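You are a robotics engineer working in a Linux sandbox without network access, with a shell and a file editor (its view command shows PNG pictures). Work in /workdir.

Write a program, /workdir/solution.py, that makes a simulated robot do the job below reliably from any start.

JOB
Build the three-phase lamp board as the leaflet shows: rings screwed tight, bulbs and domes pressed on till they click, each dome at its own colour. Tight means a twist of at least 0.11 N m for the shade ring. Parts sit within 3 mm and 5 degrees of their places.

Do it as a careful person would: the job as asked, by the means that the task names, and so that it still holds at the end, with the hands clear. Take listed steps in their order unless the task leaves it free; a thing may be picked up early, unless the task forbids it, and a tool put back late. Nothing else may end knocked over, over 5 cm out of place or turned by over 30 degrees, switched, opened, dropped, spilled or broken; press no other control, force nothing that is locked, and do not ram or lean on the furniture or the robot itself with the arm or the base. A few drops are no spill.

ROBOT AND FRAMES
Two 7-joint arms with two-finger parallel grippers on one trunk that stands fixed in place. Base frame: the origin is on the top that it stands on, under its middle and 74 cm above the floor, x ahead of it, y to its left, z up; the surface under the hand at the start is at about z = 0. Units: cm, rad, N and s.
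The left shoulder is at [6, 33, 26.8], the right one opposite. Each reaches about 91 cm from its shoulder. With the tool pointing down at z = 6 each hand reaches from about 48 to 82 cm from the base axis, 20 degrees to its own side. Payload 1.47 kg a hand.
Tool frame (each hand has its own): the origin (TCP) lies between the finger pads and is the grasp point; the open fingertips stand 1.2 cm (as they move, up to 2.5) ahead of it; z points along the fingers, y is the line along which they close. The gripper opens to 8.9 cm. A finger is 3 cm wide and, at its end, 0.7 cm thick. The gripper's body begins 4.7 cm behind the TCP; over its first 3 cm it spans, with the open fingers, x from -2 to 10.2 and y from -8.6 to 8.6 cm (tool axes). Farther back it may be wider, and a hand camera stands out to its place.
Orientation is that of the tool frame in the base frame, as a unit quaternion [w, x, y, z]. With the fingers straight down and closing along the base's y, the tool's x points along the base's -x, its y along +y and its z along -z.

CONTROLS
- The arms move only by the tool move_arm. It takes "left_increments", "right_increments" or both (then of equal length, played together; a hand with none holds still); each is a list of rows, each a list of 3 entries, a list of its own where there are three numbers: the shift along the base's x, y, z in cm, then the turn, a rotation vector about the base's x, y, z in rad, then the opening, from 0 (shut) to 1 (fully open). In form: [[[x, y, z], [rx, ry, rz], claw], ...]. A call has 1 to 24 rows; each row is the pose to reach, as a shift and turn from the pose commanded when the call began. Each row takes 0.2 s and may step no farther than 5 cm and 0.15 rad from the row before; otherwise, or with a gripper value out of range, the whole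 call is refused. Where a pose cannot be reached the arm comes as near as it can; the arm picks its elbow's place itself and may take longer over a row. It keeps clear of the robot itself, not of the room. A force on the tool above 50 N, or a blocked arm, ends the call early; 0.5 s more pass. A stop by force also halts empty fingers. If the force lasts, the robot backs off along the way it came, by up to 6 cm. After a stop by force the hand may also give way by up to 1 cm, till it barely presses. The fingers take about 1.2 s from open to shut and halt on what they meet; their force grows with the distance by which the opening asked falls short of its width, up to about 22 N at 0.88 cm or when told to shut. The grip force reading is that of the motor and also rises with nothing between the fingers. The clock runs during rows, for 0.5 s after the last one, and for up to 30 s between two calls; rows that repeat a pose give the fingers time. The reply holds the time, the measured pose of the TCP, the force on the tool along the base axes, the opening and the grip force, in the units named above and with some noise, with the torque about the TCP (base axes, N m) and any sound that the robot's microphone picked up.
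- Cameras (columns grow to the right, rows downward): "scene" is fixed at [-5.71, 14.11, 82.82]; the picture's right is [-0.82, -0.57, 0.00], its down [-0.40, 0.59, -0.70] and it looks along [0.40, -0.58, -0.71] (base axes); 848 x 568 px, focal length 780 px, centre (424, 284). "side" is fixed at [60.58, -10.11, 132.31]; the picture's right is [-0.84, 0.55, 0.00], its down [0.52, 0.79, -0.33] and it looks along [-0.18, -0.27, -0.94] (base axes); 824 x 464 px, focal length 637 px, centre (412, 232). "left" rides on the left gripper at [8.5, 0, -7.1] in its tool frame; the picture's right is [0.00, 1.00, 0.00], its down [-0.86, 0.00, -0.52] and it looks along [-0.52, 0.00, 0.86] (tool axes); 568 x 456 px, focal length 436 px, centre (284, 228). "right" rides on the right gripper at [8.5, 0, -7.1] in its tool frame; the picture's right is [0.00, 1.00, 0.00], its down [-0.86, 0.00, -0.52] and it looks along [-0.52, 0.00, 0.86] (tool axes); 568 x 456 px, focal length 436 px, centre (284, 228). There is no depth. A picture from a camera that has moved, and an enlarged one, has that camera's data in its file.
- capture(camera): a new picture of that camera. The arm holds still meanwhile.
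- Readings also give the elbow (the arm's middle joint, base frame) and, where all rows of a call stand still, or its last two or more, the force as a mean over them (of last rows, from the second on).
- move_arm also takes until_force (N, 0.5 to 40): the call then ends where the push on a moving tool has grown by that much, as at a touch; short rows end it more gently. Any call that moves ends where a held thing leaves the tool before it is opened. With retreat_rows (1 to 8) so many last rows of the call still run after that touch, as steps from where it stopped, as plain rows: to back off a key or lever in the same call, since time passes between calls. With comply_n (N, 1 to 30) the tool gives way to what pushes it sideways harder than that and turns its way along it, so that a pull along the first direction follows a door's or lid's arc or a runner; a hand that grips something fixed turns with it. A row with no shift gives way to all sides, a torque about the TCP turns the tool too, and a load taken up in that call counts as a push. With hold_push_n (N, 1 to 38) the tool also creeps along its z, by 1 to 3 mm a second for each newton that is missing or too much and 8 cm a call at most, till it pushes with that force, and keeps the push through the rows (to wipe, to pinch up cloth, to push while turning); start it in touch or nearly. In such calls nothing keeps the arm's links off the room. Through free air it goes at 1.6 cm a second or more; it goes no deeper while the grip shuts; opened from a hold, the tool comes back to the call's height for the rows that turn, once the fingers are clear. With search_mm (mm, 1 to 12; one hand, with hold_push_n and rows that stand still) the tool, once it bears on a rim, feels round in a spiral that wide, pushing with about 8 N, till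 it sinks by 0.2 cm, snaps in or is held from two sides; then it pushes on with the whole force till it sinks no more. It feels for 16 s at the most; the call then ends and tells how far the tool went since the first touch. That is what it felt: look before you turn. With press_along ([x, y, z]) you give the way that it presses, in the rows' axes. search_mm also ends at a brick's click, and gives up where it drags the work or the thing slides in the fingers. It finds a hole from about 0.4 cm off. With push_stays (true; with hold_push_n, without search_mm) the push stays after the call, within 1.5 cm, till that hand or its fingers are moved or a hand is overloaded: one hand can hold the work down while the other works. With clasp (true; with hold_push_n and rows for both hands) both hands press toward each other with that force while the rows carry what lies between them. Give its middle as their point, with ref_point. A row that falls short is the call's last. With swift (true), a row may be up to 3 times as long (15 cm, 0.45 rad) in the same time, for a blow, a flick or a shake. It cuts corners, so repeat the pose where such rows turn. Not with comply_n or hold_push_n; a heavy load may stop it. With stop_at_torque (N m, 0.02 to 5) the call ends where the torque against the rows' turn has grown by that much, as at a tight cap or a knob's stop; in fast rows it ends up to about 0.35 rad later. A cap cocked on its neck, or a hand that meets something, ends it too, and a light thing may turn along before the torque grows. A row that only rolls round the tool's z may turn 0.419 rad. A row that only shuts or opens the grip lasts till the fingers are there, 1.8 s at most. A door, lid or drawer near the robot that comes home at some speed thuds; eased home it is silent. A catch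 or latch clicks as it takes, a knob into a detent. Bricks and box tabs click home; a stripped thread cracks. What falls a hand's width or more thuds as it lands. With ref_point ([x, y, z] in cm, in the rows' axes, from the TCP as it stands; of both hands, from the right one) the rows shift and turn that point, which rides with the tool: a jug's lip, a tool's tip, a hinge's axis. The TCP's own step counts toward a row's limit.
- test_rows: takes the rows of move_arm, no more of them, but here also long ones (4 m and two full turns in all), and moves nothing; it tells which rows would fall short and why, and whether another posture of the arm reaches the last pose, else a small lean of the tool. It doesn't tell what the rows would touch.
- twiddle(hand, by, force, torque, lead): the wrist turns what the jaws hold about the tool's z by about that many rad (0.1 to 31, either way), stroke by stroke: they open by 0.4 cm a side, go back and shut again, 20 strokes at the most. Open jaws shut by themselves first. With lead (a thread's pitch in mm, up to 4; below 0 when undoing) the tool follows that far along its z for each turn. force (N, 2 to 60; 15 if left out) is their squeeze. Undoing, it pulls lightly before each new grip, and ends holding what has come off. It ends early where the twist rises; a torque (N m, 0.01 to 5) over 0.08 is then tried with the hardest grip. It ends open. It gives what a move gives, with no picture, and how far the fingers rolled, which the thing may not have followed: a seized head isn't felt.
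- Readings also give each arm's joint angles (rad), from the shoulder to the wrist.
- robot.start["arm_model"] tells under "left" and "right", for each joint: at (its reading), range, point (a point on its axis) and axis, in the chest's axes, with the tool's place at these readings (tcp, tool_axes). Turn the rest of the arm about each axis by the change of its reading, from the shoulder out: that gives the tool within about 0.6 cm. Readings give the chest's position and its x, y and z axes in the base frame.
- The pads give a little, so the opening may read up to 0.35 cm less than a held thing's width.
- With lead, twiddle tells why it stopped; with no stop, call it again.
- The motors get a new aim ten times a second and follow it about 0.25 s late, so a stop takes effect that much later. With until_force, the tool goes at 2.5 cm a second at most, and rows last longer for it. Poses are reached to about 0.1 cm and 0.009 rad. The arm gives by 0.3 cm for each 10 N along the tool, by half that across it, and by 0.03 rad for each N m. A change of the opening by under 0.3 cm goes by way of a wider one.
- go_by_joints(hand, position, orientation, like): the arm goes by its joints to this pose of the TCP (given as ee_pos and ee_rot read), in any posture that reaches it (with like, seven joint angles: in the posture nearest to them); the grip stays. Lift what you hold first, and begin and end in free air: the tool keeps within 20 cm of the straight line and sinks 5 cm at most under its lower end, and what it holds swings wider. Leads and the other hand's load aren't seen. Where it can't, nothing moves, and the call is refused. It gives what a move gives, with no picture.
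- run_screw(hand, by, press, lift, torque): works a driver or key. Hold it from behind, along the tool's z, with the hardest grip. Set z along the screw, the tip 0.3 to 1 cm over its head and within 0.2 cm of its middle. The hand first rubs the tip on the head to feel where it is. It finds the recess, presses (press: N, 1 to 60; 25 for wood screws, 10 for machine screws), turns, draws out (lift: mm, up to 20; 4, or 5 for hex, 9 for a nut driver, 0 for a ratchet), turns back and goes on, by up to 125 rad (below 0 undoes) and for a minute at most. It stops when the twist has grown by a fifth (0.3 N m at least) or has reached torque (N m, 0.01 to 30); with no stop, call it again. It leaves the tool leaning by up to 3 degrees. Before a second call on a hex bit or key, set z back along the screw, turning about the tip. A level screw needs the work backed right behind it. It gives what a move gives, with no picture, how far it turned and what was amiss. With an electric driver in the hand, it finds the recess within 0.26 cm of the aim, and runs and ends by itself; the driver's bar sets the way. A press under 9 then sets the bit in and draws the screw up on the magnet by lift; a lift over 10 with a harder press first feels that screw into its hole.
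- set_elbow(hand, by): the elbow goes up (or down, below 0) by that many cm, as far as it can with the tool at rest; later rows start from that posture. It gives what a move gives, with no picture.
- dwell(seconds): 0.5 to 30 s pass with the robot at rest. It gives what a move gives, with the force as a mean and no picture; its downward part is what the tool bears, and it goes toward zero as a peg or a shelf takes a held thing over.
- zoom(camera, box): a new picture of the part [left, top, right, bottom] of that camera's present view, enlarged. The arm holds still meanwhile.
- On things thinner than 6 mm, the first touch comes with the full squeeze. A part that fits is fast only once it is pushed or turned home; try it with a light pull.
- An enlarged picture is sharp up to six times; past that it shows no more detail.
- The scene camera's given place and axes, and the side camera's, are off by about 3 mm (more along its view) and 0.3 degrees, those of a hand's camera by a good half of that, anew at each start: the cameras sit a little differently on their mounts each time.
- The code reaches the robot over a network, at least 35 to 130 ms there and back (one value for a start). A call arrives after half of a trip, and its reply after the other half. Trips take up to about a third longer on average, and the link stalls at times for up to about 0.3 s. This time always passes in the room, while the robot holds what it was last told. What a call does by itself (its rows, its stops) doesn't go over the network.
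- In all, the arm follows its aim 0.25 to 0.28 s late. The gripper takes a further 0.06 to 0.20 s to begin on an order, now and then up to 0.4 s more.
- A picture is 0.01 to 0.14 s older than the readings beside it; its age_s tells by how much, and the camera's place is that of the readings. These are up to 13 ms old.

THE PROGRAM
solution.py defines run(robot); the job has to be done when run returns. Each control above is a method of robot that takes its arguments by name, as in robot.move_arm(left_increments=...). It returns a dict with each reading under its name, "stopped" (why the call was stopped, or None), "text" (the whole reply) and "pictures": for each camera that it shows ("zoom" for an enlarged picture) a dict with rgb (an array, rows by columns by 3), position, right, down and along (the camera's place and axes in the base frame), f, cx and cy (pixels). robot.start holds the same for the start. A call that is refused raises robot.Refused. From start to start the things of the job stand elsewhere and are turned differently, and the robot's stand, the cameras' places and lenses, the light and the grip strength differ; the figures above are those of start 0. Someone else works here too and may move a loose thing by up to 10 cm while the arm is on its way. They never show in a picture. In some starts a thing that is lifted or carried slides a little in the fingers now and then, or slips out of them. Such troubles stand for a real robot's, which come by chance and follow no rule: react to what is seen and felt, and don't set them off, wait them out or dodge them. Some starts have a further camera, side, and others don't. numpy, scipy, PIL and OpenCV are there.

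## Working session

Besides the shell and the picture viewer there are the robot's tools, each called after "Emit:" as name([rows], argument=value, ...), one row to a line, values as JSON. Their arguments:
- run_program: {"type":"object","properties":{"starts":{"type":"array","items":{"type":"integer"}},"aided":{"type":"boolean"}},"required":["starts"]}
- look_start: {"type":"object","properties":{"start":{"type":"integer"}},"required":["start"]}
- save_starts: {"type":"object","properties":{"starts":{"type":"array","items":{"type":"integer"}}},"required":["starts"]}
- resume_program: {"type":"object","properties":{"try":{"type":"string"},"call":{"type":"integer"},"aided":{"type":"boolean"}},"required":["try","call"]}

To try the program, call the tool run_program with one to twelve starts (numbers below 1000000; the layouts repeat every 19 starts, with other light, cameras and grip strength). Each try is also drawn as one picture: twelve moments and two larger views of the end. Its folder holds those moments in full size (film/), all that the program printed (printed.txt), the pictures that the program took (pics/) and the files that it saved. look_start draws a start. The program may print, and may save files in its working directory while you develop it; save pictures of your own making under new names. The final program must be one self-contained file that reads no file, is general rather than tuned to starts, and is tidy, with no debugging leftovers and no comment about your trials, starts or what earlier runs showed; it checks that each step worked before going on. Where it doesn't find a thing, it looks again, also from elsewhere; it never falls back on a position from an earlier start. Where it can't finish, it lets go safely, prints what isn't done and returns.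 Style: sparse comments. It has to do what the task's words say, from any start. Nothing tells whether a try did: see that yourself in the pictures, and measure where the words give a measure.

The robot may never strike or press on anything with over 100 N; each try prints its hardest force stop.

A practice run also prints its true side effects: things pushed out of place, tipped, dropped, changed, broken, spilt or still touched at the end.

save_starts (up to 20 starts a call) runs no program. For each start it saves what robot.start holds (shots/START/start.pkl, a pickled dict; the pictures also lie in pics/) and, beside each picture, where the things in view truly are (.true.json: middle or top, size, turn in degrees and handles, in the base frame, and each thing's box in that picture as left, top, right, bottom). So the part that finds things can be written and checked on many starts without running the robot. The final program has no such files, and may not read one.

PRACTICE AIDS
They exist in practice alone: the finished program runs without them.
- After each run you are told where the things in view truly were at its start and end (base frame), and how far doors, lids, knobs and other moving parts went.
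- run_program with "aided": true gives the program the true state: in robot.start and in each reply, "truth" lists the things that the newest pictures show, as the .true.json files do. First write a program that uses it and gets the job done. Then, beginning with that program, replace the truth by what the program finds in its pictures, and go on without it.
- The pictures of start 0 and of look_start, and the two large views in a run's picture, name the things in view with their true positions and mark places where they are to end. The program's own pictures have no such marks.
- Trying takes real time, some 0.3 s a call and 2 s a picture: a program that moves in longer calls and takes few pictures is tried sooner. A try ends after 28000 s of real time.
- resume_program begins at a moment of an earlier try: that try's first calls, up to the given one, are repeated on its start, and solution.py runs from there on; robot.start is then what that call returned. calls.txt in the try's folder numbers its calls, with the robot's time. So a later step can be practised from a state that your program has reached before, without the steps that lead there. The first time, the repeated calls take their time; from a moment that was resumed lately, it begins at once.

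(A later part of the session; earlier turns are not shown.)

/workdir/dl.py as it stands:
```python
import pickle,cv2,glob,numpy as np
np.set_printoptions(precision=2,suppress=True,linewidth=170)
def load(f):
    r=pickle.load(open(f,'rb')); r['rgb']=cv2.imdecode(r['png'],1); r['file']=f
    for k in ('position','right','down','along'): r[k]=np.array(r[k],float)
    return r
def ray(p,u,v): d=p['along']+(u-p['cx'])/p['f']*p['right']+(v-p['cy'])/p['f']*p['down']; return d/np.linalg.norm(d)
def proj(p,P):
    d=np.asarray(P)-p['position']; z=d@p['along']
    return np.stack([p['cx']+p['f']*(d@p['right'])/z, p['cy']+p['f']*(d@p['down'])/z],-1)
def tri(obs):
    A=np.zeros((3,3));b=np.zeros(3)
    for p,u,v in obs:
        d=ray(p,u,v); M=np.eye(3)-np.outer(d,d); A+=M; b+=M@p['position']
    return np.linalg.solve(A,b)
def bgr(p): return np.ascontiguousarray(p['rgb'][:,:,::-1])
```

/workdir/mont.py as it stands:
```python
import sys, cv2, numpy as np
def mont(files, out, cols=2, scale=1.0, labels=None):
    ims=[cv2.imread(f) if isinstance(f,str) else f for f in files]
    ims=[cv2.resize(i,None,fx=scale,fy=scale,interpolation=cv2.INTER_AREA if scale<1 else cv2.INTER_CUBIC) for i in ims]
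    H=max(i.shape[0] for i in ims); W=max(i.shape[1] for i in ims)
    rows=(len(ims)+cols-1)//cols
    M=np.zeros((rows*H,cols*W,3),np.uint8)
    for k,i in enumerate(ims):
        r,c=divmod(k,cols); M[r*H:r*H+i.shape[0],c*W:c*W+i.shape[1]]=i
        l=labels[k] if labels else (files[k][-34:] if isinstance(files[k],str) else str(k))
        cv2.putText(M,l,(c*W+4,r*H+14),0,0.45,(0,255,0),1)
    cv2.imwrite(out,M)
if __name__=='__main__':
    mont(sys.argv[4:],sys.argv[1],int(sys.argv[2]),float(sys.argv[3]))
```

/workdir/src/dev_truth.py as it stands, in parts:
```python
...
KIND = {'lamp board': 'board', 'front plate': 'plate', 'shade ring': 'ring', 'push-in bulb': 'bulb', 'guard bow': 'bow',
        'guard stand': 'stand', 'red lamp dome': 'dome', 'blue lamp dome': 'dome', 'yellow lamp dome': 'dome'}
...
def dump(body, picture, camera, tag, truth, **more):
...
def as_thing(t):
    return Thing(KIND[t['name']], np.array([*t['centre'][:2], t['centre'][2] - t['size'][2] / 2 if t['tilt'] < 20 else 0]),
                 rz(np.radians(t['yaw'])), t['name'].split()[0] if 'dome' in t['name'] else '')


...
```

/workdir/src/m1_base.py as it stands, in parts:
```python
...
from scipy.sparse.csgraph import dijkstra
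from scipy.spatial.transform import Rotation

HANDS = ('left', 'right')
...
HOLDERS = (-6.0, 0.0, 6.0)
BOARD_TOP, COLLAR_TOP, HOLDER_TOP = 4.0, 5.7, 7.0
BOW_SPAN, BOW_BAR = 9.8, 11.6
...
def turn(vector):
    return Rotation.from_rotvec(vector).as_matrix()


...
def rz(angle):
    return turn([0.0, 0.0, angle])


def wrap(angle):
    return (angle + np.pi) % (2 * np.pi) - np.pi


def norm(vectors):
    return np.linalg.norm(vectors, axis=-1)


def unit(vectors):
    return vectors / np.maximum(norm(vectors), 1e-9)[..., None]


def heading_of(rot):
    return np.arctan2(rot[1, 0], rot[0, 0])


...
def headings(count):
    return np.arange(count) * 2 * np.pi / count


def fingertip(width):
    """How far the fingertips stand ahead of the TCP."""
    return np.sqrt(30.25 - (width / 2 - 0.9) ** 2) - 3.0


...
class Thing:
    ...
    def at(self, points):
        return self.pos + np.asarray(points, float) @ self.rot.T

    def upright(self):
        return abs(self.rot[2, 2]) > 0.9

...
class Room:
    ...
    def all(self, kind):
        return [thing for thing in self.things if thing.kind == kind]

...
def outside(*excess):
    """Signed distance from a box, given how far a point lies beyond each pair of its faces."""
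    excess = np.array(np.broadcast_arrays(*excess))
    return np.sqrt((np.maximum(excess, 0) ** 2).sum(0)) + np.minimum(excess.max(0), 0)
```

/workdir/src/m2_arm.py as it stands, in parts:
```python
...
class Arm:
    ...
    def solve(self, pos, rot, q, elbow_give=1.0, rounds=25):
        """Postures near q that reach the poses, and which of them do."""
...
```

View /workdir/v/a.png

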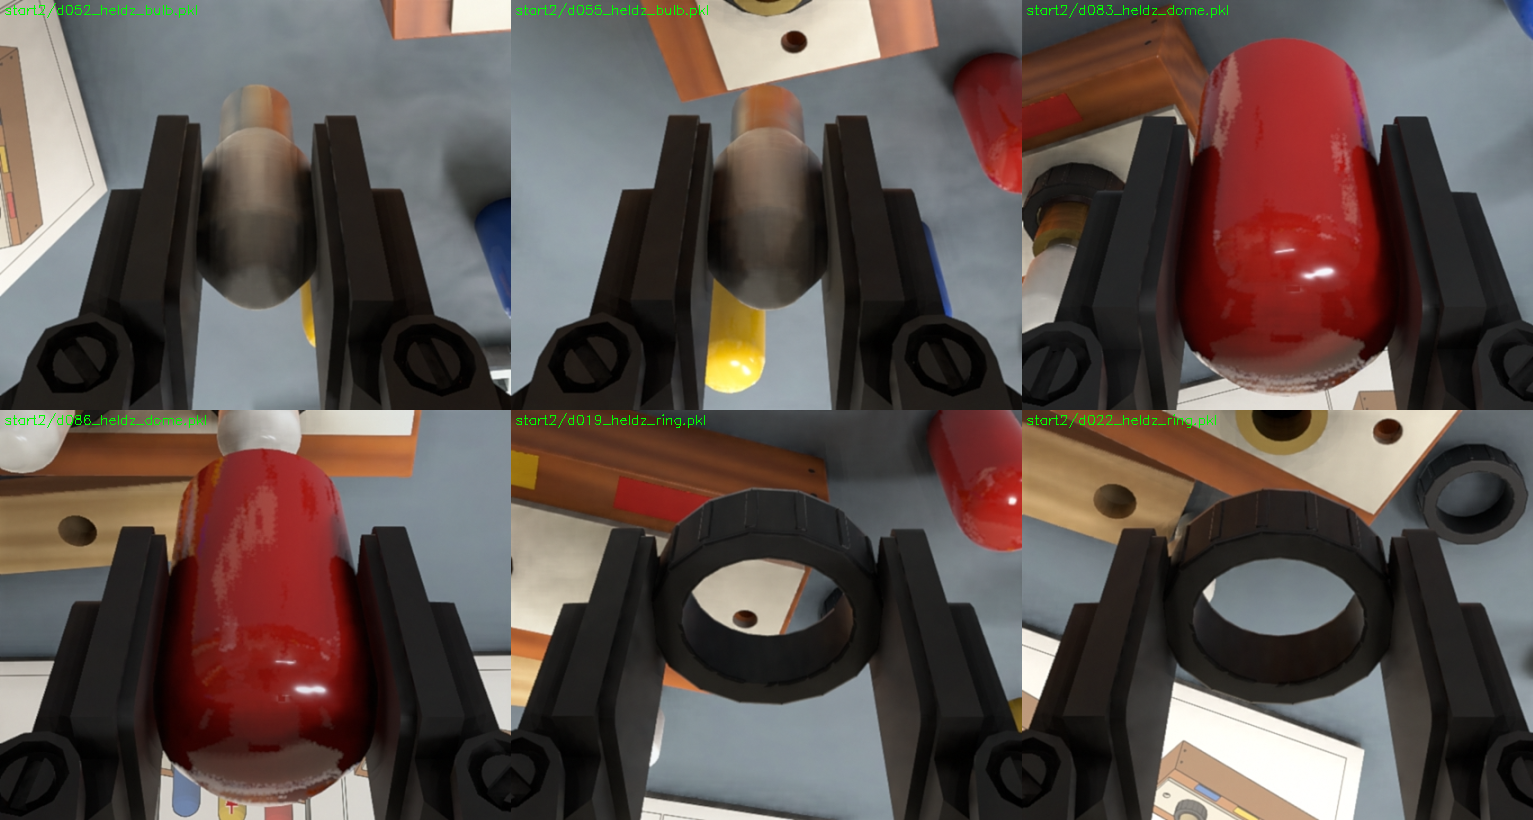

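```bash
cd /workdir && cat > src/m3_fit.py <<'E'
# ---------------------------------------------------------------- shapes and their fit to pictures

def disc(radius, z, x=0.0, count=32):
    angles = headings(count)
    return np.c_[x + radius * np.cos(angles), radius * np.sin(angles), np.full(count, z)]


def lathe(profile, x=0.0, count=32):
    return np.vstack([disc(radius, z, x, count) for radius, z in profile])


def block(xs, ys, zs):
    return np.array([(x, y, z) for x in xs for y in ys for z in zs], float)


def rod(radius, first, last):
    """A round bar along x."""
    ring = np.roll(disc(radius, 0, count=16), 1, 1)
    return np.vstack([ring + first, ring + last])


@dataclass(eq=False)
class Edge:
    """The outline of a convex piece. Tone: lighter (1) or darker (-1) inside than outside."""
    points: np.ndarray
    tone: int = 0
    weight: float = 1.0
    window: tuple = None


def bore(radius, low, high, x=0.0, tone=0):
    """A hole that is looked through: each rim counts where the other one lets it be seen."""
    return [Edge(disc(radius, z, x), tone, window=(x, far, radius)) for z, far in ((low, high), (high, low))]


def faces(points):
    return np.unique(ConvexHull(points).equations.round(5), axis=0)


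LABEL_Y = -3.8
GLASS = [(0.78, 1.5), (1.05, 2.2), (1.05, 3.75), (0.75, 4.35), (0.3, 4.65)]
DOME = [(1.7, 0), (1.7, 4.2), (1.5, 4.9), (1.0, 5.45), (0.3, 5.7)]
EDGES = {
    'board': [Edge(block((-11.5, 11.5), (-4.8, 4.8), [BOARD_TOP]))]
    + [Edge(block((x - 1.7, x + 1.7), (LABEL_Y - 0.7, LABEL_Y + 0.7), [BOARD_TOP])) for x in HOLDERS]
    + [Edge(disc(0.75, HOLDER_TOP, x), -1, 1.5) for x in HOLDERS]
    + [Edge(disc(1.22, HOLDER_TOP, x)) for x in HOLDERS]
    + [Edge(disc(0.35, BOARD_TOP, x), -1) for x in (-BOW_SPAN, BOW_SPAN)],
    'plate': [Edge(block((-11.2, 11.2), (-2.8, 2.8), (0, 0.4)))]
    + [edge for x in HOLDERS for edge in bore(1.45, 0, 0.4, x)]
    + [edge for x in (-BOW_SPAN, BOW_SPAN) for edge in bore(0.45, 0, 0.4, x)],
    'ring': [Edge(lathe([(2.0, 0), (2.0, 1.2)]), -1)] + bore(1.45, 0, 1.2, tone=1),
    'bulb': [Edge(lathe(GLASS)), Edge(lathe([(0.72, 0), (0.72, 1.6)]))],
    'dome': [Edge(lathe(DOME))],
    'stand': [Edge(block((-11.5, 11.5), (-2.5, 2.5), [3.6]))],
    'bow': [Edge(rod(0.7, (-4.5, 0, BOW_BAR), (4.5, 0, BOW_BAR)), -1), Edge(rod(0.3, (-8.8, 0, BOW_BAR), (8.8, 0, BOW_BAR)))]
    + [Edge(lathe([(0.3, 0), (0.3, 10.6)], x, 16)) for x in (-BOW_SPAN, BOW_SPAN)],
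}
# What hides other things, as convex pieces.
BULK = {kind: [faces(piece) for piece in pieces] for kind, pieces in {
    'board': [block((-11.4, 11.4), (-4.7, 4.7), (0, 3.9))] + [lathe([(1.45, 4), (1.15, 6.85)], x, 12) for x in HOLDERS],
    'plate': [block((-11.25, 11.25), (y, 2.85 * np.sign(y)), (0, 0.4)) for y in (-1, 1)]
    + [block(xs, (-1, 1), (0, 0.4)) for xs in ((-11.25, -7), (-5, -1), (1, 5), (7, 11.25))],
    'ring': [lathe([(2.1, 0), (2.1, 1.2)], 0, 12)],
    'bulb': [lathe([(0.8, 0), (1.15, 2.0), (1.15, 4.0), (0.5, 4.75)], 0, 12)],
    'dome': [lathe([(1.8, 0), (1.8, 4.6), (0.8, 5.8)], 0, 12)],
    'stand': [block((-11.4, 11.4), (-2.4, 2.4), (0, 3.5))],
    'bow': [rod(0.8, (-4.6, 0, BOW_BAR), (4.6, 0, BOW_BAR)), rod(0.4, (-10, 0, BOW_BAR), (10, 0, BOW_BAR))]
    + [lathe([(0.4, 0), (0.4, BOW_BAR)], x, 8) for x in (-BOW_SPAN, BOW_SPAN)],
}.items()}
# What a part hides of itself.
CORE = {'board': BULK['board'], 'bulb': [faces(lathe(GLASS, 0, 12) * [0.93, 0.93, 1])],
        'bow': [faces(rod(0.62, (-4.3, 0, BOW_BAR), (4.3, 0, BOW_BAR)))]}


def finger_pieces(width):
    half, tip = width / 2, fingertip(width)
    pieces = [np.vstack([block((-1.6, 1.6), (half - 0.1, half + 0.9), [tip + 0.1]),
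                         block((-1.6, 1.6), (half - 0.1, half + 1.6), (tip - 1.4, tip - 8))]),
              block((-2.1, 2.1), (half + 0.2, half + 3.6), (tip - 3.4, tip - 8))]
    return [piece * [1, side, 1] for piece in pieces for side in (1, -1)]


def behind(eye, points, pieces):
    """Which points a convex piece hides from the eye."""
    hidden = np.zeros(len(points), bool)
    for planes in pieces:
        near, far = planes[:, :3] @ eye + planes[:, 3], points @ planes[:, :3].T + planes[:, 3]
        with np.errstate(divide='ignore', invalid='ignore'):
            crossing = near / (near - far)
        enter = np.where(far < near, crossing, 0).max(1)
        leave = np.where(far >= near, crossing, 1).min(1)
        hidden |= np.maximum(enter, 0) < np.minimum(leave, 1)
    return hidden


class Picture:
    """A picture with its camera. `mount` is the camera's error: a shift and a turn in its own axes."""

    def __init__(self, data, mount=None):
        self.rgb = np.asarray(data['rgb'])
        self.size = np.array(self.rgb.shape[1::-1])
        self.f, self.centre = data['f'], np.array([data['cx'], data['cy']]) - 0.5
        axes = Rotation.from_matrix(np.transpose([data['right'], data['down'], data['along']])).as_matrix()
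        self.given = np.array(data['position'], float), axes
        self.mount = np.zeros(6) if mount is None else mount
        self.smooth = cv2.GaussianBlur(self.rgb.astype(np.float32), (0, 0), 0.7)
        self.covers = []

    def pose(self):
        pos, rot = self.given
        return pos + rot @ self.mount[:3], rot @ turn(self.mount[3:])

    def project(self, points):
        pos, rot = self.pose()
        local = (points - pos) @ rot
        return self.centre + self.f * local[..., :2] / np.maximum(local[..., 2:], 0.5)

    def sample(self, layer, pixels):
        pixels = np.asarray(pixels, np.float32)
        return cv2.remap(layer, pixels[..., 0], pixels[..., 1], cv2.INTER_LINEAR, borderMode=cv2.BORDER_REPLICATE)

    def sees(self, points, things=()):
        pos, rot = self.pose()
        pixels = self.project(points)
        seen = ((pixels > 3) & (pixels < self.size - 4)).all(-1) & ((points - pos) @ rot[:, 2] > 2)
        for place, pieces in self.covers + [(thing, BULK[thing.kind]) for thing in things]:
            seen[seen] = ~behind(place.local(pos), place.local(points[seen]), pieces)
        return seen

    def pull(self, points, normals):
        """How a point's picture moves along its normal as the point moves."""
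        pos, rot = self.pose()
        local = (points - pos) @ rot
        slant = (normals * local[:, :2]).sum(1) / local[:, 2]
        return np.c_[normals, -slant] @ rot.T * (self.f / local[:, 2:])


class Outline:
    """Points along the visible edges of a thing in a picture."""

    def __init__(self, picture, thing, others=(), step=3.0):
        self.picture, self.thing = picture, thing
        eye = thing.local(picture.pose()[0])
        rows = []
        for edge in EDGES[thing.kind]:
            local, normals = self.trace(edge.points, step)
            keep = np.ones(len(local), bool)
            if edge.window:
                x, z, radius = edge.window
                crossing = eye + (local - eye) * (z - eye[2]) / (local[:, 2:] - eye[2])
                keep = np.hypot(crossing[:, 0] - x, crossing[:, 1]) < radius
            rows.append(np.c_[local, normals, np.tile([edge.tone, edge.weight], (len(local), 1))][keep])
        self.all = len(rows := np.vstack(rows))
        rows = rows[~behind(eye, rows[:, :3], CORE.get(thing.kind, []))]
        rows = rows[picture.sees(thing.at(rows[:, :3]), [other for other in others if other is not thing])]
        self.local, self.normals, self.tone, self.weight = rows[:, :3], rows[:, 3:5], rows[:, 5], rows[:, 6]

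    def trace(self, corners, step):
        pos, rot = self.picture.pose()
        depth = (self.thing.at(corners) - pos) @ rot[:, 2]
        if depth.min() < 1:
            return np.zeros((0, 3)), np.zeros((0, 2))
        pixels = self.picture.project(self.thing.at(corners))
        first = cv2.convexHull(pixels.astype(np.float32), returnPoints=False)[:, 0]
        last = np.roll(first, -1)
        sides = pixels[last] - pixels[first]
        ends = np.cumsum(norm(sides))
        marks = np.arange(min(step, ends[-1]) / 2, ends[-1], step)
        k = np.searchsorted(ends, marks)
        share = 1 - (ends[k] - marks) / norm(sides)[k]
        share = share * depth[first[k]] / (share * depth[first[k]] + (1 - share) * depth[last[k]])
        local = corners[first[k]] + share[:, None] * (corners[last[k]] - corners[first[k]])
        return local, unit(sides[k] @ [[0, -1], [1, 0]])

    def contrast(self, slope, level):
        """Edge strength from the colours' slope along the outward normal; none if the tone is wrong."""
        light = slope.mean(-1)
        strength = np.sqrt(light ** 2 + 3 * slope.var(-1)) / (level + 25)
        return np.where(light * self.tone[:, None] > 0, 0, strength)

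    def offsets(self, reach):
        """How far along its normal each point's edge lies, and how sure that is (0 to 1)."""
        along = np.arange(-int(reach) - 3, int(reach) + 4.0)
        pixels = self.picture.project(self.thing.at(self.local))[:, None] + along[:, None] * self.normals[:, None]
        sideways = (self.normals @ [[0, 1], [-1, 0]])[:, None]
        profile = sum(self.picture.sample(self.picture.smooth, pixels + shift * sideways) for shift in (-1, 0, 1)) / 3
        level = ndimage.uniform_filter1d(profile.mean(-1), 9, axis=1)[:, 1:-1]
        strength = self.contrast((profile[:, 2:] - profile[:, :-2]) / 2, level)
        raw = strength * (level + 25)
        left, middle, right = raw[:, :-2], raw[:, 1:-1], raw[:, 2:]
        place = along[2:-2] + 0.5 * (right - left) / np.maximum(2 * middle - left - right, 1e-6)
        sure = np.clip(strength[:, 1:-1] / 0.05, 0, 1) ** 2 * ((middle > left) & (middle >= right))
        merit = np.sqrt(strength[:, 1:-1]) * sure * np.exp(-0.5 * (along[2:-2] / (0.6 * reach)) ** 2)
        best = np.arange(len(merit)), merit.argmax(1)
        return np.where(sure[best] > 0, place[best], 0), sure[best]

    def agreement(self, shifts):
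        """For each set of shifts of the points, the sum of the edge strengths that they come to lie on."""
        picture = self.picture
        blurred = cv2.GaussianBlur(picture.smooth, (0, 0), 1.3)
        pixels = picture.project(self.thing.at(self.local)[:, None] + shifts)
        inner, outer = (picture.sample(blurred, pixels + side * self.normals[:, None]) for side in (-1.5, 1.5))
        strength = self.contrast((outer - inner) / 3, (outer + inner).mean(-1) / 2)
        return self.weight @ np.tanh(strength / 0.045)


@dataclass
class Match:
    """Share of the visible outline that lies on edges, share that is visible, and doubt along each freedom."""
    share: float
    visible: float
    doubt: np.ndarray


def on_table(shift, spin=0.0):
    """Freedoms (shift and turn, each as large as its likely error) of a thing that stands."""
    return np.diag([shift, shift, 0, 0, 0, spin])[[0, 1, 5] if spin else [0, 1]]


def displace(thing, motion, pivot):
    thing.pos = pivot + motion[:3] + turn(motion[3:]) @ (thing.pos - pivot)
    thing.rot = turn(motion[3:]) @ thing.rot


def search(thing, pictures, freedoms, others=(), pivot=None):
    """Move the thing to where, on a grid over its freedoms, its outline best meets edges."""
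    pivot = thing.pos if pivot is None else pivot
    outlines = [Outline(picture, thing, others, 4.0) for picture in pictures]
    total = sum(len(outline.local) for outline in outlines)
    outlines = [Outline(picture, thing, others, max(4.0, total / 50)) for picture in pictures]
    outlines = [outline for outline in outlines if len(outline.local)]
    if not outlines:
        return
    motions, spans = [], []
    for outline in outlines:
        points = thing.at(outline.local)
        motions.append(freedoms[:, :3] + np.cross(freedoms[:, 3:], (points - pivot)[:, None]))
        spans.append(np.abs(np.einsum('nkj,nj->nk', motions[-1], outline.picture.pull(points, outline.normals))))
    counts = np.ceil(np.percentile(np.vstack(spans), 90, axis=0) / 2.2).astype(int).clip(0, 24)
    while np.prod(2 * counts + 1) > 9000:
        counts[counts.argmax()] -= 1
    grid = np.stack(np.meshgrid(*[np.arange(-n, n + 1) / max(n, 1) for n in counts]), -1).reshape(-1, len(counts))
    merit = sum(outline.agreement(grid @ motion) for outline, motion in zip(outlines, motions))
    displace(thing, grid[np.argmax(merit * (1 - 0.06 * (grid ** 2).sum(1)))] @ freedoms, pivot)


MOUNT_DOUBT = np.array([0.2, 0.2, 0.3, 0.004, 0.004, 0.004])


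def fit(thing, pictures, freedoms, others=(), pivot=None, mount=None, reaches=(5, 3, 2, 2)):
    """Least squares on the edges. With `mount`, the error of the pictures' camera is found as well."""
    pivot = np.array(thing.pos if pivot is None else pivot)
    count = len(freedoms)
    gone = np.r_[np.zeros(count), [] if mount is None else mount / MOUNT_DOUBT]
    for reach in reaches:
        outlines = [Outline(picture, thing, others) for picture in pictures]
        whole = sum(outline.all for outline in outlines)
        outlines = [outline for outline in outlines if len(outline.local)]
        if not outlines:
            return Match(0.0, 0.0, np.ones(count))
        rows = []
        for outline in outlines:
            points = thing.at(outline.local)
            pull = outline.picture.pull(points, outline.normals)
            jac = np.c_[pull, np.cross(points - pivot, pull)] @ freedoms.T
            if mount is not None:
                pos, rot = outline.picture.pose()
                jac = np.c_[jac, -np.c_[pull @ rot, np.cross(points - pos, pull) @ rot] * MOUNT_DOUBT]
            rows.append(np.c_[(*outline.offsets(reach), outline.weight, jac)])
        rows = np.vstack(rows)
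        offset, sure, weight, jac = rows[:, 0], rows[:, 1], rows[:, 2], rows[:, 3:]
        step = np.zeros(len(gone))
        for scale in np.linspace(0.6, 0.25, 5) * reach:
            trust = 0.3 * sure * weight / (1 + ((offset - jac @ step) / scale) ** 2) ** 2
            information = jac.T @ (jac * trust[:, None]) + np.eye(len(gone))
            step = np.linalg.solve(information, jac.T @ (trust * offset) - gone)
        gone += step
        displace(thing, step[:count] @ freedoms, pivot)
        pivot += step[:count] @ freedoms[:, :3]
        if mount is not None:
            mount += step[count:] * MOUNT_DOUBT
    on_edge = sure * (np.abs(offset - jac @ step) < 1.5)
    return Match(on_edge.mean(), len(rows) / whole, np.sqrt(np.diag(np.linalg.inv(information)))[:count])


E
python3 - <<'E'
import re
s=open('/workdir/src/m1_base.py').read()
s=s.replace("from scipy.spatial.transform import Rotation","from scipy.spatial import ConvexHull\nfrom scipy.spatial.transform import Rotation")
s=s.replace("""    def upright(self):""","""    def local(self, points):
        return (points - self.pos) @ self.rot

    def copy(self):
        return Thing(self.kind, self.pos.copy(), self.rot.copy(), self.colour)

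    def upright(self):""")
open('/workdir/src/m1_base.py','w').write(s)
E
cat > tf.py <<'E'
# offline harness
import glob,pickle,time,sys,os
src=''.join(open(f'/workdir/src/{f}.py').read() for f in ['m1_base','dev_truth','m2_arm','m3_fit']+(['m4_eyes'] if os.path.exists('/workdir/src/m4_eyes.py') else [])+['m5_job'])
exec(compile(src,'all','exec'))
from dl import load,bgr
from mont import mont
RUNS=sorted(glob.glob('runs/023_start*'),key=lambda s:int(s.split('start')[1]))+['runs/022_start3']
def pic(r,mounts=None):
    p=Picture(r,None if mounts is None else mounts.get(r['camera'])); p.r=r
    if r['camera'] in HANDS:
        pos,rot,w,q=r['hands'][r['camera']]
        p.covers=[(Thing('hand',pos,rot),[faces(x) for x in finger_pieces(w)])]
    return p
def truths(r):
    out=[]
    for t in r['truth']:
        if t['name'] in KIND:
            th=as_thing(t); th.t=t
            if th.kind=='board': th.pos[2]=0
            out.append(th)
    return out
def draw(p,things,others=(),scale=2,crop=None):
    im=cv2.resize(np.ascontiguousarray(p.rgb[:,:,::-1]),None,fx=scale,fy=scale,interpolation=cv2.INTER_CUBIC)
    allp=[]
    for t in things:
        o=Outline(p,t,others)
        if not len(o.local): continue
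        off,sure=o.offsets(2); uv=(p.project(t.at(o.local))+0.5)*scale-0.5
        allp.append(uv)
        for q,d,s in zip(uv,off,sure):
            cv2.circle(im,(int(q[0]*16),int(q[1]*16)),12,(0,255,0) if s>0.5 and abs(d)<1.2 else (255,0,255),-1,cv2.LINE_AA,4)
    if crop and allp:
        c=np.vstack(allp).mean(0); h=crop*scale//2
        x0=int(np.clip(c[0]-h,0,im.shape[1]-2*h)); y0=int(np.clip(c[1]-h,0,im.shape[0]-2*h)); im=im[y0:y0+2*h,x0:x0+2*h]
    return im
E
cat > t6.py <<'E'
exec(open('tf.py').read())
ims=[];M={}
for run in RUNS:
    rs=[load(f) for f in sorted(glob.glob(run+'/d*calib.pkl'))]
    M[run]={}
    for hand in HANDS:
        mounts={hand:np.zeros(6)}
        ps=[pic(r,mounts) for r in rs if r['camera']==hand]
        if not ps: continue
        tr=[t for t in truths(ps[0].r) if t.kind=='board'][0]
        others=[t for t in truths(ps[0].r) if t.kind not in ('board',)]
        b=tr.copy(); b.pos[:2]+=np.random.normal(0,0.2,2)
        t0=time.time()
        m=fit(b,ps,on_table(1,0.05),others,mount=mounts[hand],reaches=(12,9,6,4,3,2,2))
        ind=[]
        for p in ps:
            c=b.copy(); mm=fit(c,[p],on_table(1,0.05),others,reaches=(2,2)); ind.append(np.r_[c.pos[:2]-b.pos[:2],mm.share])
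        print(run[9:],hand,len(ps),'err',b.pos-tr.pos,round(np.degrees(wrap(heading_of(b.rot)-heading_of(tr.rot))),1),'mount',mounts[hand][:3],np.degrees(mounts[hand][3:]),round(m.share,2),round(m.visible,2),'%.2fs'%(time.time()-t0),'indmax',np.abs(np.array(ind)[:,:2]).max().round(3))
        M[run][hand]=mounts[hand]
        if len(ims)<4: ims+=[draw(p,[b],others) for p in ps[:2]]
pickle.dump(M,open('mounts.pkl','wb'))
mont(ims,'v/a.png',2,0.85)
E
python3 t6.py
```

```text
start0 right 4 err [-0.05  0.03  0.  ] 0.1 mount [ 0.08 -0.1  -0.33] [-0.36  0.02 -0.01] 0.85 0.98 0.30s indmax 0.03
start1 left 4 err [0.03 0.01 0.  ] 0.4 mount [-0.02 -0.01  0.05] [-0.18 -0.02  0.19] 0.89 0.98 0.31s indmax 0.019
start1 right 4 err [-0.04  0.07  0.  ] 0.2 mount [-0.19 -0.05 -0.23] [0.08 0.05 0.07] 0.81 0.49 0.25s indmax 0.026
start2 left 4 err [-0.04  0.    0.  ] -0.1 mount [-0.   -0.11 -0.13] [-0.11 -0.09  0.05] 0.87 0.98 0.30s indmax 0.015
start2 right 4 err [ 0.03 -0.    0.  ] -0.4 mount [-0.11 -0.02  0.  ] [-0.01  0.05  0.19] 0.87 0.76 0.27s indmax 0.016
start4 left 4 err [-0.09 -0.03  0.  ] 0.1 mount [-0.09  0.02 -0.33] [-0.02  0.1  -0.04] 0.88 0.93 0.30s indmax 0.049
start4 right 4 err [-0.07 -0.    0.  ] -0.4 mount [-0.15 -0.05 -0.04] [-0.13  0.06 -0.05] 0.88 0.98 0.30s indmax 0.021
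start5 left 4 err [-0.04 -0.02  0.  ] -0.2 mount [-0.05  0.12 -0.02] [ 0.01 -0.12 -0.14] 0.86 0.98 0.30s indmax 0.039
start5 right 4 err [-0.05  0.01  0.  ] 0.3 mount [-0.   -0.   -0.35] [-0.13 -0.03  0.04] 0.84 0.49 0.24s indmax 0.032
start6 left 4 err [-0.11 -0.05  0.  ] -0.4 mount [ 0.09 -0.12 -0.21] [0.16 0.01 0.19] 0.89 0.98 0.30s indmax 0.04
start6 right 4 err [0.02 0.01 0.  ] 0.2 mount [ 0.11  0.01 -0.08] [-0.01 -0.03 -0.08] 0.87 0.52 0.25s indmax 0.022
start7 left 4 err [ 0.05 -0.06  0.  ] -0.2 mount [ 0.2  -0.04  0.25] [-0.03  0.04 -0.02] 0.86 0.98 0.30s indmax 0.023
start7 right 4 err [ 0.05 -0.04  0.  ] -0.2 mount [-0.13  0.08  0.43] [-0.2  -0.05 -0.01] 0.87 0.73 0.27s indmax 0.01
start9 left 4 err [-0.07  0.04  0.  ] 0.5 mount [-0.1  -0.11  0.15] [ 0.02  0.06 -0.01] 0.88 0.98 0.30s indmax 0.012
start9 right 4 err [-0.01  0.04  0.  ] -0.2 mount [ 0.05  0.02 -0.15] [-0.08  0.14 -0.06] 0.81 0.48 0.24s indmax 0.035
start11 left 4 err [0.04 0.06 0.  ] -0.3 mount [ 0.11  0.   -0.25] [-0.22 -0.12 -0.01] 0.88 0.98 0.30s indmax 0.009
start11 right 4 err [-0.01  0.04  0.  ] -0.2 mount [-0.09 -0.06 -0.29] [-0.05  0.11  0.03] 0.9 0.73 0.27s indmax 0.014
start13 left 4 err [ 0.06 -0.03  0.  ] 0.5 mount [ 0.1   0.04 -0.12] [ 0.04 -0.17 -0.04] 0.88 0.98 0.30s indmax 0.024
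start15 right 4 err [ 0.01 -0.04  0.  ] -0.0 mount [ 0.12 -0.12 -0.03] [ 0.02  0.08 -0.03] 0.88 0.98 0.30s indmax 0.018
start3 left 4 err [-0.03 -0.09  0.  ] 0.4 mount [-0.08 -0.03  0.21] [-0.24  0.06 -0.04] 0.85 0.98 0.30s indmax 0.048
start3 right 4 err [-0.04 -0.02  0.  ] 0.3 mount [ 0.02  0.17 -0.07] [0.06 0.03 0.08] 0.83 0.48 0.24s indmax 0.016
```

View /workdir/v/a.png

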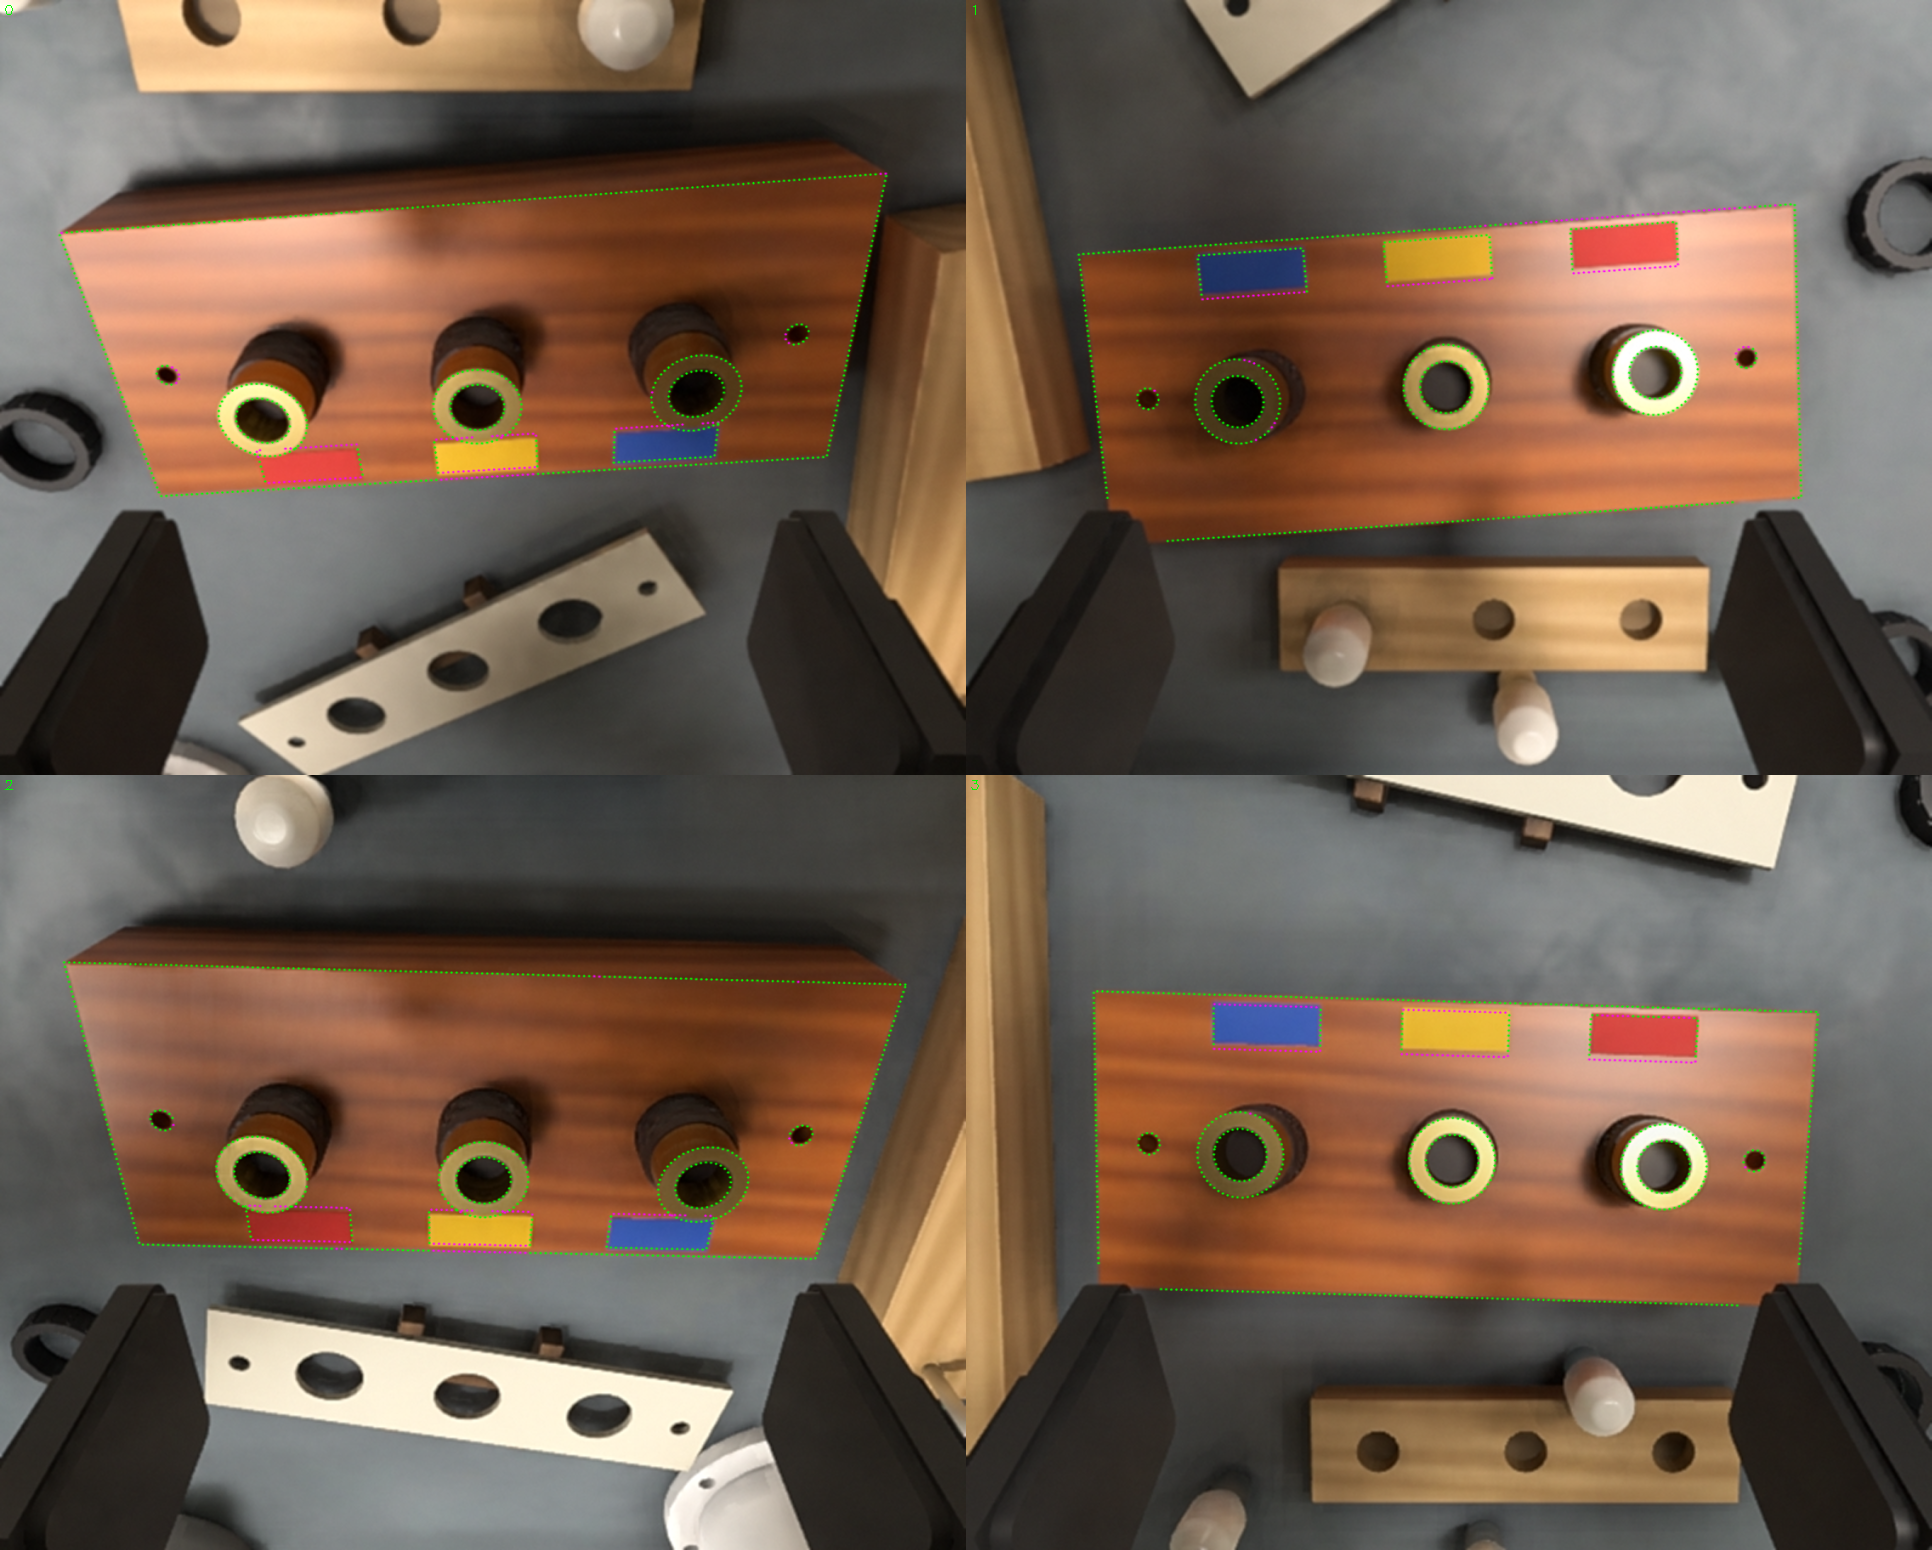

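```bash
cd /workdir && cat > t7.py <<'E'
exec(open('tf.py').read())
import collections
M=pickle.load(open('mounts.pkl','rb'))
S=collections.defaultdict(list)
for run in RUNS:
    rs=[load(f) for f in sorted(glob.glob(run+'/d*calib.pkl'))][:4]
    if not rs: continue
    ps=[pic(r,M[run]) for r in rs]
    b=[t for t in truths(ps[0].r) if t.kind=='board'][0]
    fit(b,ps,on_table(1,0.05))
    for p in ps:
        o=Outline(p,b); off,sure=o.offsets(4); pull=p.pull(b.at(o.local),o.normals)@b.rot
        cm=off/norm(pull[:,:2]); d=unit(pull[:,:2])
        for L,c,dd,s in zip(o.local,cm,d,sure):
            if s<0.8: continue
            if L[2]>6: key=('holder',round(float(np.hypot((L[0]+3)%6-3,L[1])),1))
            elif abs(L[1])<0.5 and 9<abs(L[0])<10.5: key=('hole',int(np.sign(L[0])),int(round(dd[0])),int(round(dd[1])))
            elif abs(L[1])>4.79 or abs(L[0])>11.4: key=('board',int(round(dd[0])),int(round(dd[1])))
            else: key=('label',int(round(L[0]/6)),int(round(dd[0])),int(round(dd[1])))
            S[key].append(c)
for k in sorted(S,key=str): print(k,len(S[k]),np.percentile(S[k],[10,50,90]).round(3).tolist())
E
python3 t7.py
```

```text
('board', -1, 0) 2559 [-0.026, -0.002, 0.015]
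('board', 0, -1) 6342 [-0.07, -0.013, 0.025]
('board', 0, 1) 6286 [-0.044, -0.007, 0.022]
('board', 1, 0) 2555 [-0.023, -0.005, 0.017]
('holder', 0.7) 4451 [-0.016, 0.006, 0.034]
('holder', 1.2) 7233 [-0.035, -0.005, 0.017]
('hole', -1, -1, -1) 40 [-0.056, -0.031, -0.009]
('hole', -1, -1, 0) 114 [-0.044, -0.021, -0.001]
('hole', -1, -1, 1) 41 [-0.045, -0.021, 0.005]
('hole', -1, 0, -1) 115 [-0.079, -0.053, -0.028]
('hole', -1, 0, 1) 124 [-0.062, -0.036, -0.011]
('hole', -1, 1, -1) 26 [-0.067, -0.052, -0.038]
('hole', -1, 1, 0) 114 [-0.09, -0.065, -0.045]
('hole', -1, 1, 1) 42 [-0.073, -0.056, -0.043]
('hole', 1, -1, -1) 35 [-0.076, -0.062, -0.046]
('hole', 1, -1, 0) 114 [-0.08, -0.059, -0.043]
('hole', 1, -1, 1) 41 [-0.065, -0.053, -0.019]
('hole', 1, 0, -1) 113 [-0.07, -0.049, -0.015]
('hole', 1, 0, 1) 129 [-0.055, -0.026, -0.006]
('hole', 1, 1, -1) 36 [-0.046, -0.023, 0.001]
('hole', 1, 1, 0) 114 [-0.036, -0.01, 0.01]
('hole', 1, 1, 1) 38 [-0.03, -0.01, 0.008]
('label', -1, -1, 0) 346 [0.005, 0.024, 0.048]
('label', -1, 0, -1) 972 [0.04, 0.107, 0.278]
('label', -1, 0, 1) 940 [-0.191, -0.159, -0.125]
('label', -1, 1, 0) 336 [-0.033, -0.015, 0.002]
('label', 0, -1, 0) 344 [-0.005, 0.009, 0.031]
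('label', 0, 0, -1) 967 [0.043, 0.075, 0.183]
('label', 0, 0, 1) 944 [-0.201, -0.163, -0.132]
('label', 0, 1, 0) 345 [-0.012, 0.002, 0.02]
('label', 1, -1, 0) 359 [-0.031, -0.009, 0.009]
('label', 1, 0, -1) 972 [0.037, 0.058, 0.09]
('label', 1, 0, 1) 946 [-0.189, -0.157, -0.136]
('label', 1, 1, 0) 372 [0.008, 0.026, 0.049]
```

```bash
cd /workdir && python3 - <<'E'
s=open('src/m3_fit.py').read()
s=s.replace("LABEL_Y = -3.8","LABEL_Y = -3.9").replace("(LABEL_Y - 0.7, LABEL_Y + 0.7), [BOARD_TOP]","(LABEL_Y - 0.65, LABEL_Y + 0.65), [BOARD_TOP + 0.03]").replace("disc(0.35, BOARD_TOP, x)","disc(0.31, BOARD_TOP, x)")
open('src/m3_fit.py','w').write(s)
E
python3 t6.py | cut -c1-150
cat > t8.py <<'E'
exec(open('tf.py').read())
M=pickle.load(open('mounts.pkl','rb'))
ims=[];labs=[]
rng=np.random.default_rng(1)
for kind in sys.argv[1:]:
    E=[]
    for run in RUNS:
        for f in sorted(glob.glob(run+f'/d*refine_{kind}.pkl')):
            r=load(f)
            if r['camera'] not in M[run]: continue
            p=pic(r,M[run]); T=truths(r)
            c=[t for t in T if t.kind==kind]
            if not c: continue
            tr=min(c,key=lambda t:norm(t.pos-r['guess'][1])); 
            if norm(tr.pos-r['guess'][1])>1: continue
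            others=[t for t in T if t is not tr]
            t=tr.copy(); t.pos[:2]+=rng.uniform(-0.7,0.7,2)
            long=kind in ('plate','bow','board')
            if long: t.rot=rz(rng.uniform(-.03,.03))@t.rot
            search(t,[p],on_table(1.0,0.05*long),others)
            m=fit(t,[p],on_table(0.5,0.05*long),others)
            e=t.pos-tr.pos; R=r['hands'][r['camera']][1]; h=heading_of(R)
            E.append(np.r_[(e@rz(h))[:2],np.degrees(wrap(heading_of(t.rot)-heading_of(tr.rot))),m.share,m.visible])
            bad=norm(e)>0.17 or m.share<0.55
            if bad: print(f,E[-1])
            if (bad or len(E)%9==1) and len(ims)<24: ims.append(draw(p,[t],others,3,130) if not long else draw(p,[t],others,1.5)); labs.append(f[9:])
    E=np.array(E); print(kind,len(E),'mean',E.mean(0),'std',E.std(0),'min',E.min(0),'max',E.max(0))
mont(ims,'v/a.png',5 if ims[0].shape[1]<500 else 3,1.0 if ims[0].shape[1]<500 else 0.75,labs)
E
python3 t8.py ring bulb dome
```

```text
start0 right 4 err [-0.05  0.03  0.  ] 0.1 mount [ 0.08 -0.1  -0.33] [-0.35  0.02 -0.01] 0.95 0.99 0.29s indmax 0.031
start1 left 4 err [0.03 0.01 0.  ] 0.4 mount [-0.02 -0.02  0.05] [-0.21 -0.02  0.2 ] 0.97 0.98 0.31s indmax 0.021
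start1 right 4 err [-0.02  0.04  0.  ] 0.2 mount [-0.19 -0.05 -0.29] [ 0.09 -0.06  0.08] 0.91 0.51 0.25s indmax 0.057
start2 left 4 err [-0.04  0.    0.  ] -0.1 mount [-0.01 -0.1  -0.12] [-0.09 -0.09  0.06] 0.96 0.98 0.30s indmax 0.015
start2 right 4 err [ 0.03 -0.    0.  ] -0.4 mount [-0.11 -0.01  0.01] [-0.01  0.06  0.22] 0.93 0.77 0.28s indmax 0.018
start4 left 4 err [-0.08 -0.03  0.  ] 0.1 mount [-0.11  0.01 -0.33] [-0.02  0.14 -0.04] 0.96 0.93 0.32s indmax 0.036
start4 right 4 err [-0.07 -0.    0.  ] -0.4 mount [-0.15 -0.05 -0.04] [-0.13  0.06 -0.03] 0.98 0.98 0.30s indmax 0.022
start5 left 4 err [-0.04 -0.02  0.  ] -0.3 mount [-0.04  0.13 -0.02] [ 0.04 -0.12 -0.13] 0.94 0.98 0.30s indmax 0.046
start5 right 4 err [-0.05  0.01  0.  ] 0.3 mount [-0.01 -0.02 -0.36] [-0.18 -0.01  0.09] 0.92 0.5 0.24s indmax 0.032
start6 left 4 err [ 0.12 -0.06  0.  ] -0.4 mount [ 0.04  0.21 -0.12] [0.44 0.12 0.11] 0.62 0.98 0.30s indmax 0.04
start6 right 4 err [0.02 0.01 0.  ] 0.1 mount [ 0.13  0.03 -0.08] [ 0.02 -0.07 -0.1 ] 0.96 0.52 0.25s indmax 0.019
start7 left 4 err [ 0.05 -0.06  0.  ] -0.3 mount [ 0.2  -0.04  0.25] [-0.03  0.04 -0.  ] 0.95 0.98 0.30s indmax 0.024
start7 right 4 err [ 0.05 -0.04  0.  ] -0.2 mount [-0.14  0.08  0.43] [-0.2  -0.04  0.02] 0.94 0.75 0.28s indmax 0.009
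start9 left 4 err [-0.07  0.04  0.  ] 0.5 mount [-0.11 -0.11  0.15] [ 0.01  0.06 -0.01] 0.96 0.99 0.30s indmax 0.012
start9 right 4 err [-0.01  0.04  0.  ] -0.2 mount [ 0.05  0.05 -0.16] [ 0.02  0.13 -0.08] 0.94 0.49 0.24s indmax 0.031
start11 left 4 err [0.04 0.06 0.  ] -0.3 mount [ 0.11  0.   -0.25] [-0.21 -0.12  0.  ] 0.97 0.98 0.31s indmax 0.009
start11 right 4 err [-0.01  0.05  0.  ] -0.2 mount [-0.1  -0.06 -0.28] [-0.05  0.14  0.06] 0.97 0.75 0.29s indmax 0.013
start13 left 4 err [ 0.06 -0.03  0.  ] 0.5 mount [ 0.1   0.04 -0.12] [ 0.03 -0.16 -0.02] 0.96 0.98 0.30s indmax 0.023
start15 right 4 err [ 0.01 -0.04  0.  ] -0.1 mount [ 0.12 -0.13 -0.03] [0.02 0.08 0.01] 0.97 0.99 0.32s indmax 0.019
start3 left 4 err [-0.03 -0.09  0.  ] 0.4 mount [-0.08 -0.04  0.21] [-0.28  0.06 -0.03] 0.94 0.99 0.31s indmax 0.047
start3 right 4 err [-0.03 -0.02  0.  ] 0.3 mount [ 0.04  0.2  -0.08] [ 0.14 -0.02  0.11] 0.94 0.49 0.24s indmax 0.018
runs/023_start1/d017_refine_ring.pkl [0.53 0.09 0.   0.42 1.  ]
runs/023_start1/d028_refine_ring.pkl [0.35 0.5  0.   0.48 1.  ]
runs/023_start1/d039_refine_ring.pkl [0.52 0.29 0.   0.44 1.  ]
runs/023_start2/d017_refine_ring.pkl [0.16 0.52 0.   0.44 1.  ]
runs/023_start2/d039_refine_ring.pkl [0.07 0.53 0.   0.45 1.  ]
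runs/023_start5/d017_refine_ring.pkl [0.66 0.03 0.   0.46 1.  ]
runs/023_start5/d028_refine_ring.pkl [0.56 0.14 0.   0.43 1.  ]
runs/023_start5/d034_refine_ring.pkl [0.51 0.24 0.   0.34 1.  ]
runs/023_start5/d045_refine_ring.pkl [0.61 0.01 0.   0.43 1.  ]
runs/023_start6/d017_refine_ring.pkl [0.33 0.07 0.   0.42 1.  ]
runs/023_start6/d039_refine_ring.pkl [ 0.   -0.52  0.    0.58  1.  ]
runs/023_start7/d017_refine_ring.pkl [0.61 0.08 0.   0.45 1.  ]
runs/023_start7/d028_refine_ring.pkl [0.48 0.45 0.   0.52 1.  ]
runs/023_start7/d039_refine_ring.pkl [0.53 0.24 0.   0.45 1.  ]
runs/023_start9/d017_refine_ring.pkl [ 0.51 -0.02  0.    0.42  1.  ]
runs/023_start9/d028_refine_ring.pkl [0.29 0.34 0.   0.43 1.  ]
runs/023_start11/d017_refine_ring.pkl [0.5  0.19 0.   0.37 1.  ]
runs/023_start11/d039_refine_ring.pkl [0.2  0.38 0.   0.49 1.  ]
runs/023_start15/d039_refine_ring.pkl [-0.04  0.56  0.    0.61  1.  ]
runs/022_start3/d017_refine_ring.pkl [0.66 0.02 0.   0.41 1.  ]
runs/022_start3/d028_refine_ring.pkl [0.63 0.13 0.   0.43 1.  ]
runs/022_start3/d039_refine_ring.pkl [0.08 0.68 0.   0.47 1.  ]
ring 34 mean [0.25 0.15 0.   0.59 1.  ] std [0.27 0.24 0.   0.19 0.  ] min [-0.14 -0.52  0.    0.34  1.  ] max [0.66 0.68 0.   0.91 1.  ]
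runs/023_start5/d074_refine_bulb.pkl [-0.18 -0.06  0.    0.58  0.76]
runs/023_start6/d050_refine_bulb.pkl [-0.43 -0.04  0.    0.72  0.77]
runs/023_start6/d059_refine_bulb.pkl [-0.31 -0.01  0.    0.84  0.77]
runs/023_start6/d068_refine_bulb.pkl [-0.29  0.03  0.    0.85  0.76]
runs/023_start9/d059_refine_bulb.pkl [-0.2  -0.01  0.    0.85  0.76]
runs/023_start11/d059_refine_bulb.pkl [-0.21  0.06  0.    0.68  0.77]
bulb 33 mean [-0.09 -0.01  0.    0.84  0.76] std [0.1  0.06 0.   0.1  0.02] min [-0.43 -0.09  0.    0.58  0.64] max [0.02 0.1  0.   0.96 0.78]
runs/023_start1/d077_refine_dome.pkl [-0.14 -0.11  0.    0.85  1.  ]
runs/023_start5/d092_refine_dome.pkl [-0.2  -0.04  0.    0.96  1.  ]
runs/023_start6/d077_refine_dome.pkl [-0.35  0.02  0.    1.    1.  ]
runs/023_start6/d086_refine_dome.pkl [-0.31 -0.01  0.    0.94  1.  ]
runs/023_start6/d095_refine_dome.pkl [-0.31  0.1   0.    0.88  1.  ]
runs/023_start7/d090_refine_dome.pkl [-0.17 -0.01  0.    0.83  1.  ]
runs/023_start7/d099_refine_dome.pkl [-0.2   0.03  0.    0.94  1.  ]
runs/023_start9/d086_refine_dome.pkl [-0.13 -0.15  0.    0.86  1.  ]
dome 33 mean [-0.1  -0.02  0.    0.95  1.  ] std [0.09 0.05 0.   0.05 0.  ] min [-0.35 -0.15  0.    0.83  1.  ] max [0.03 0.1  0.   1.   1.  ]
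```

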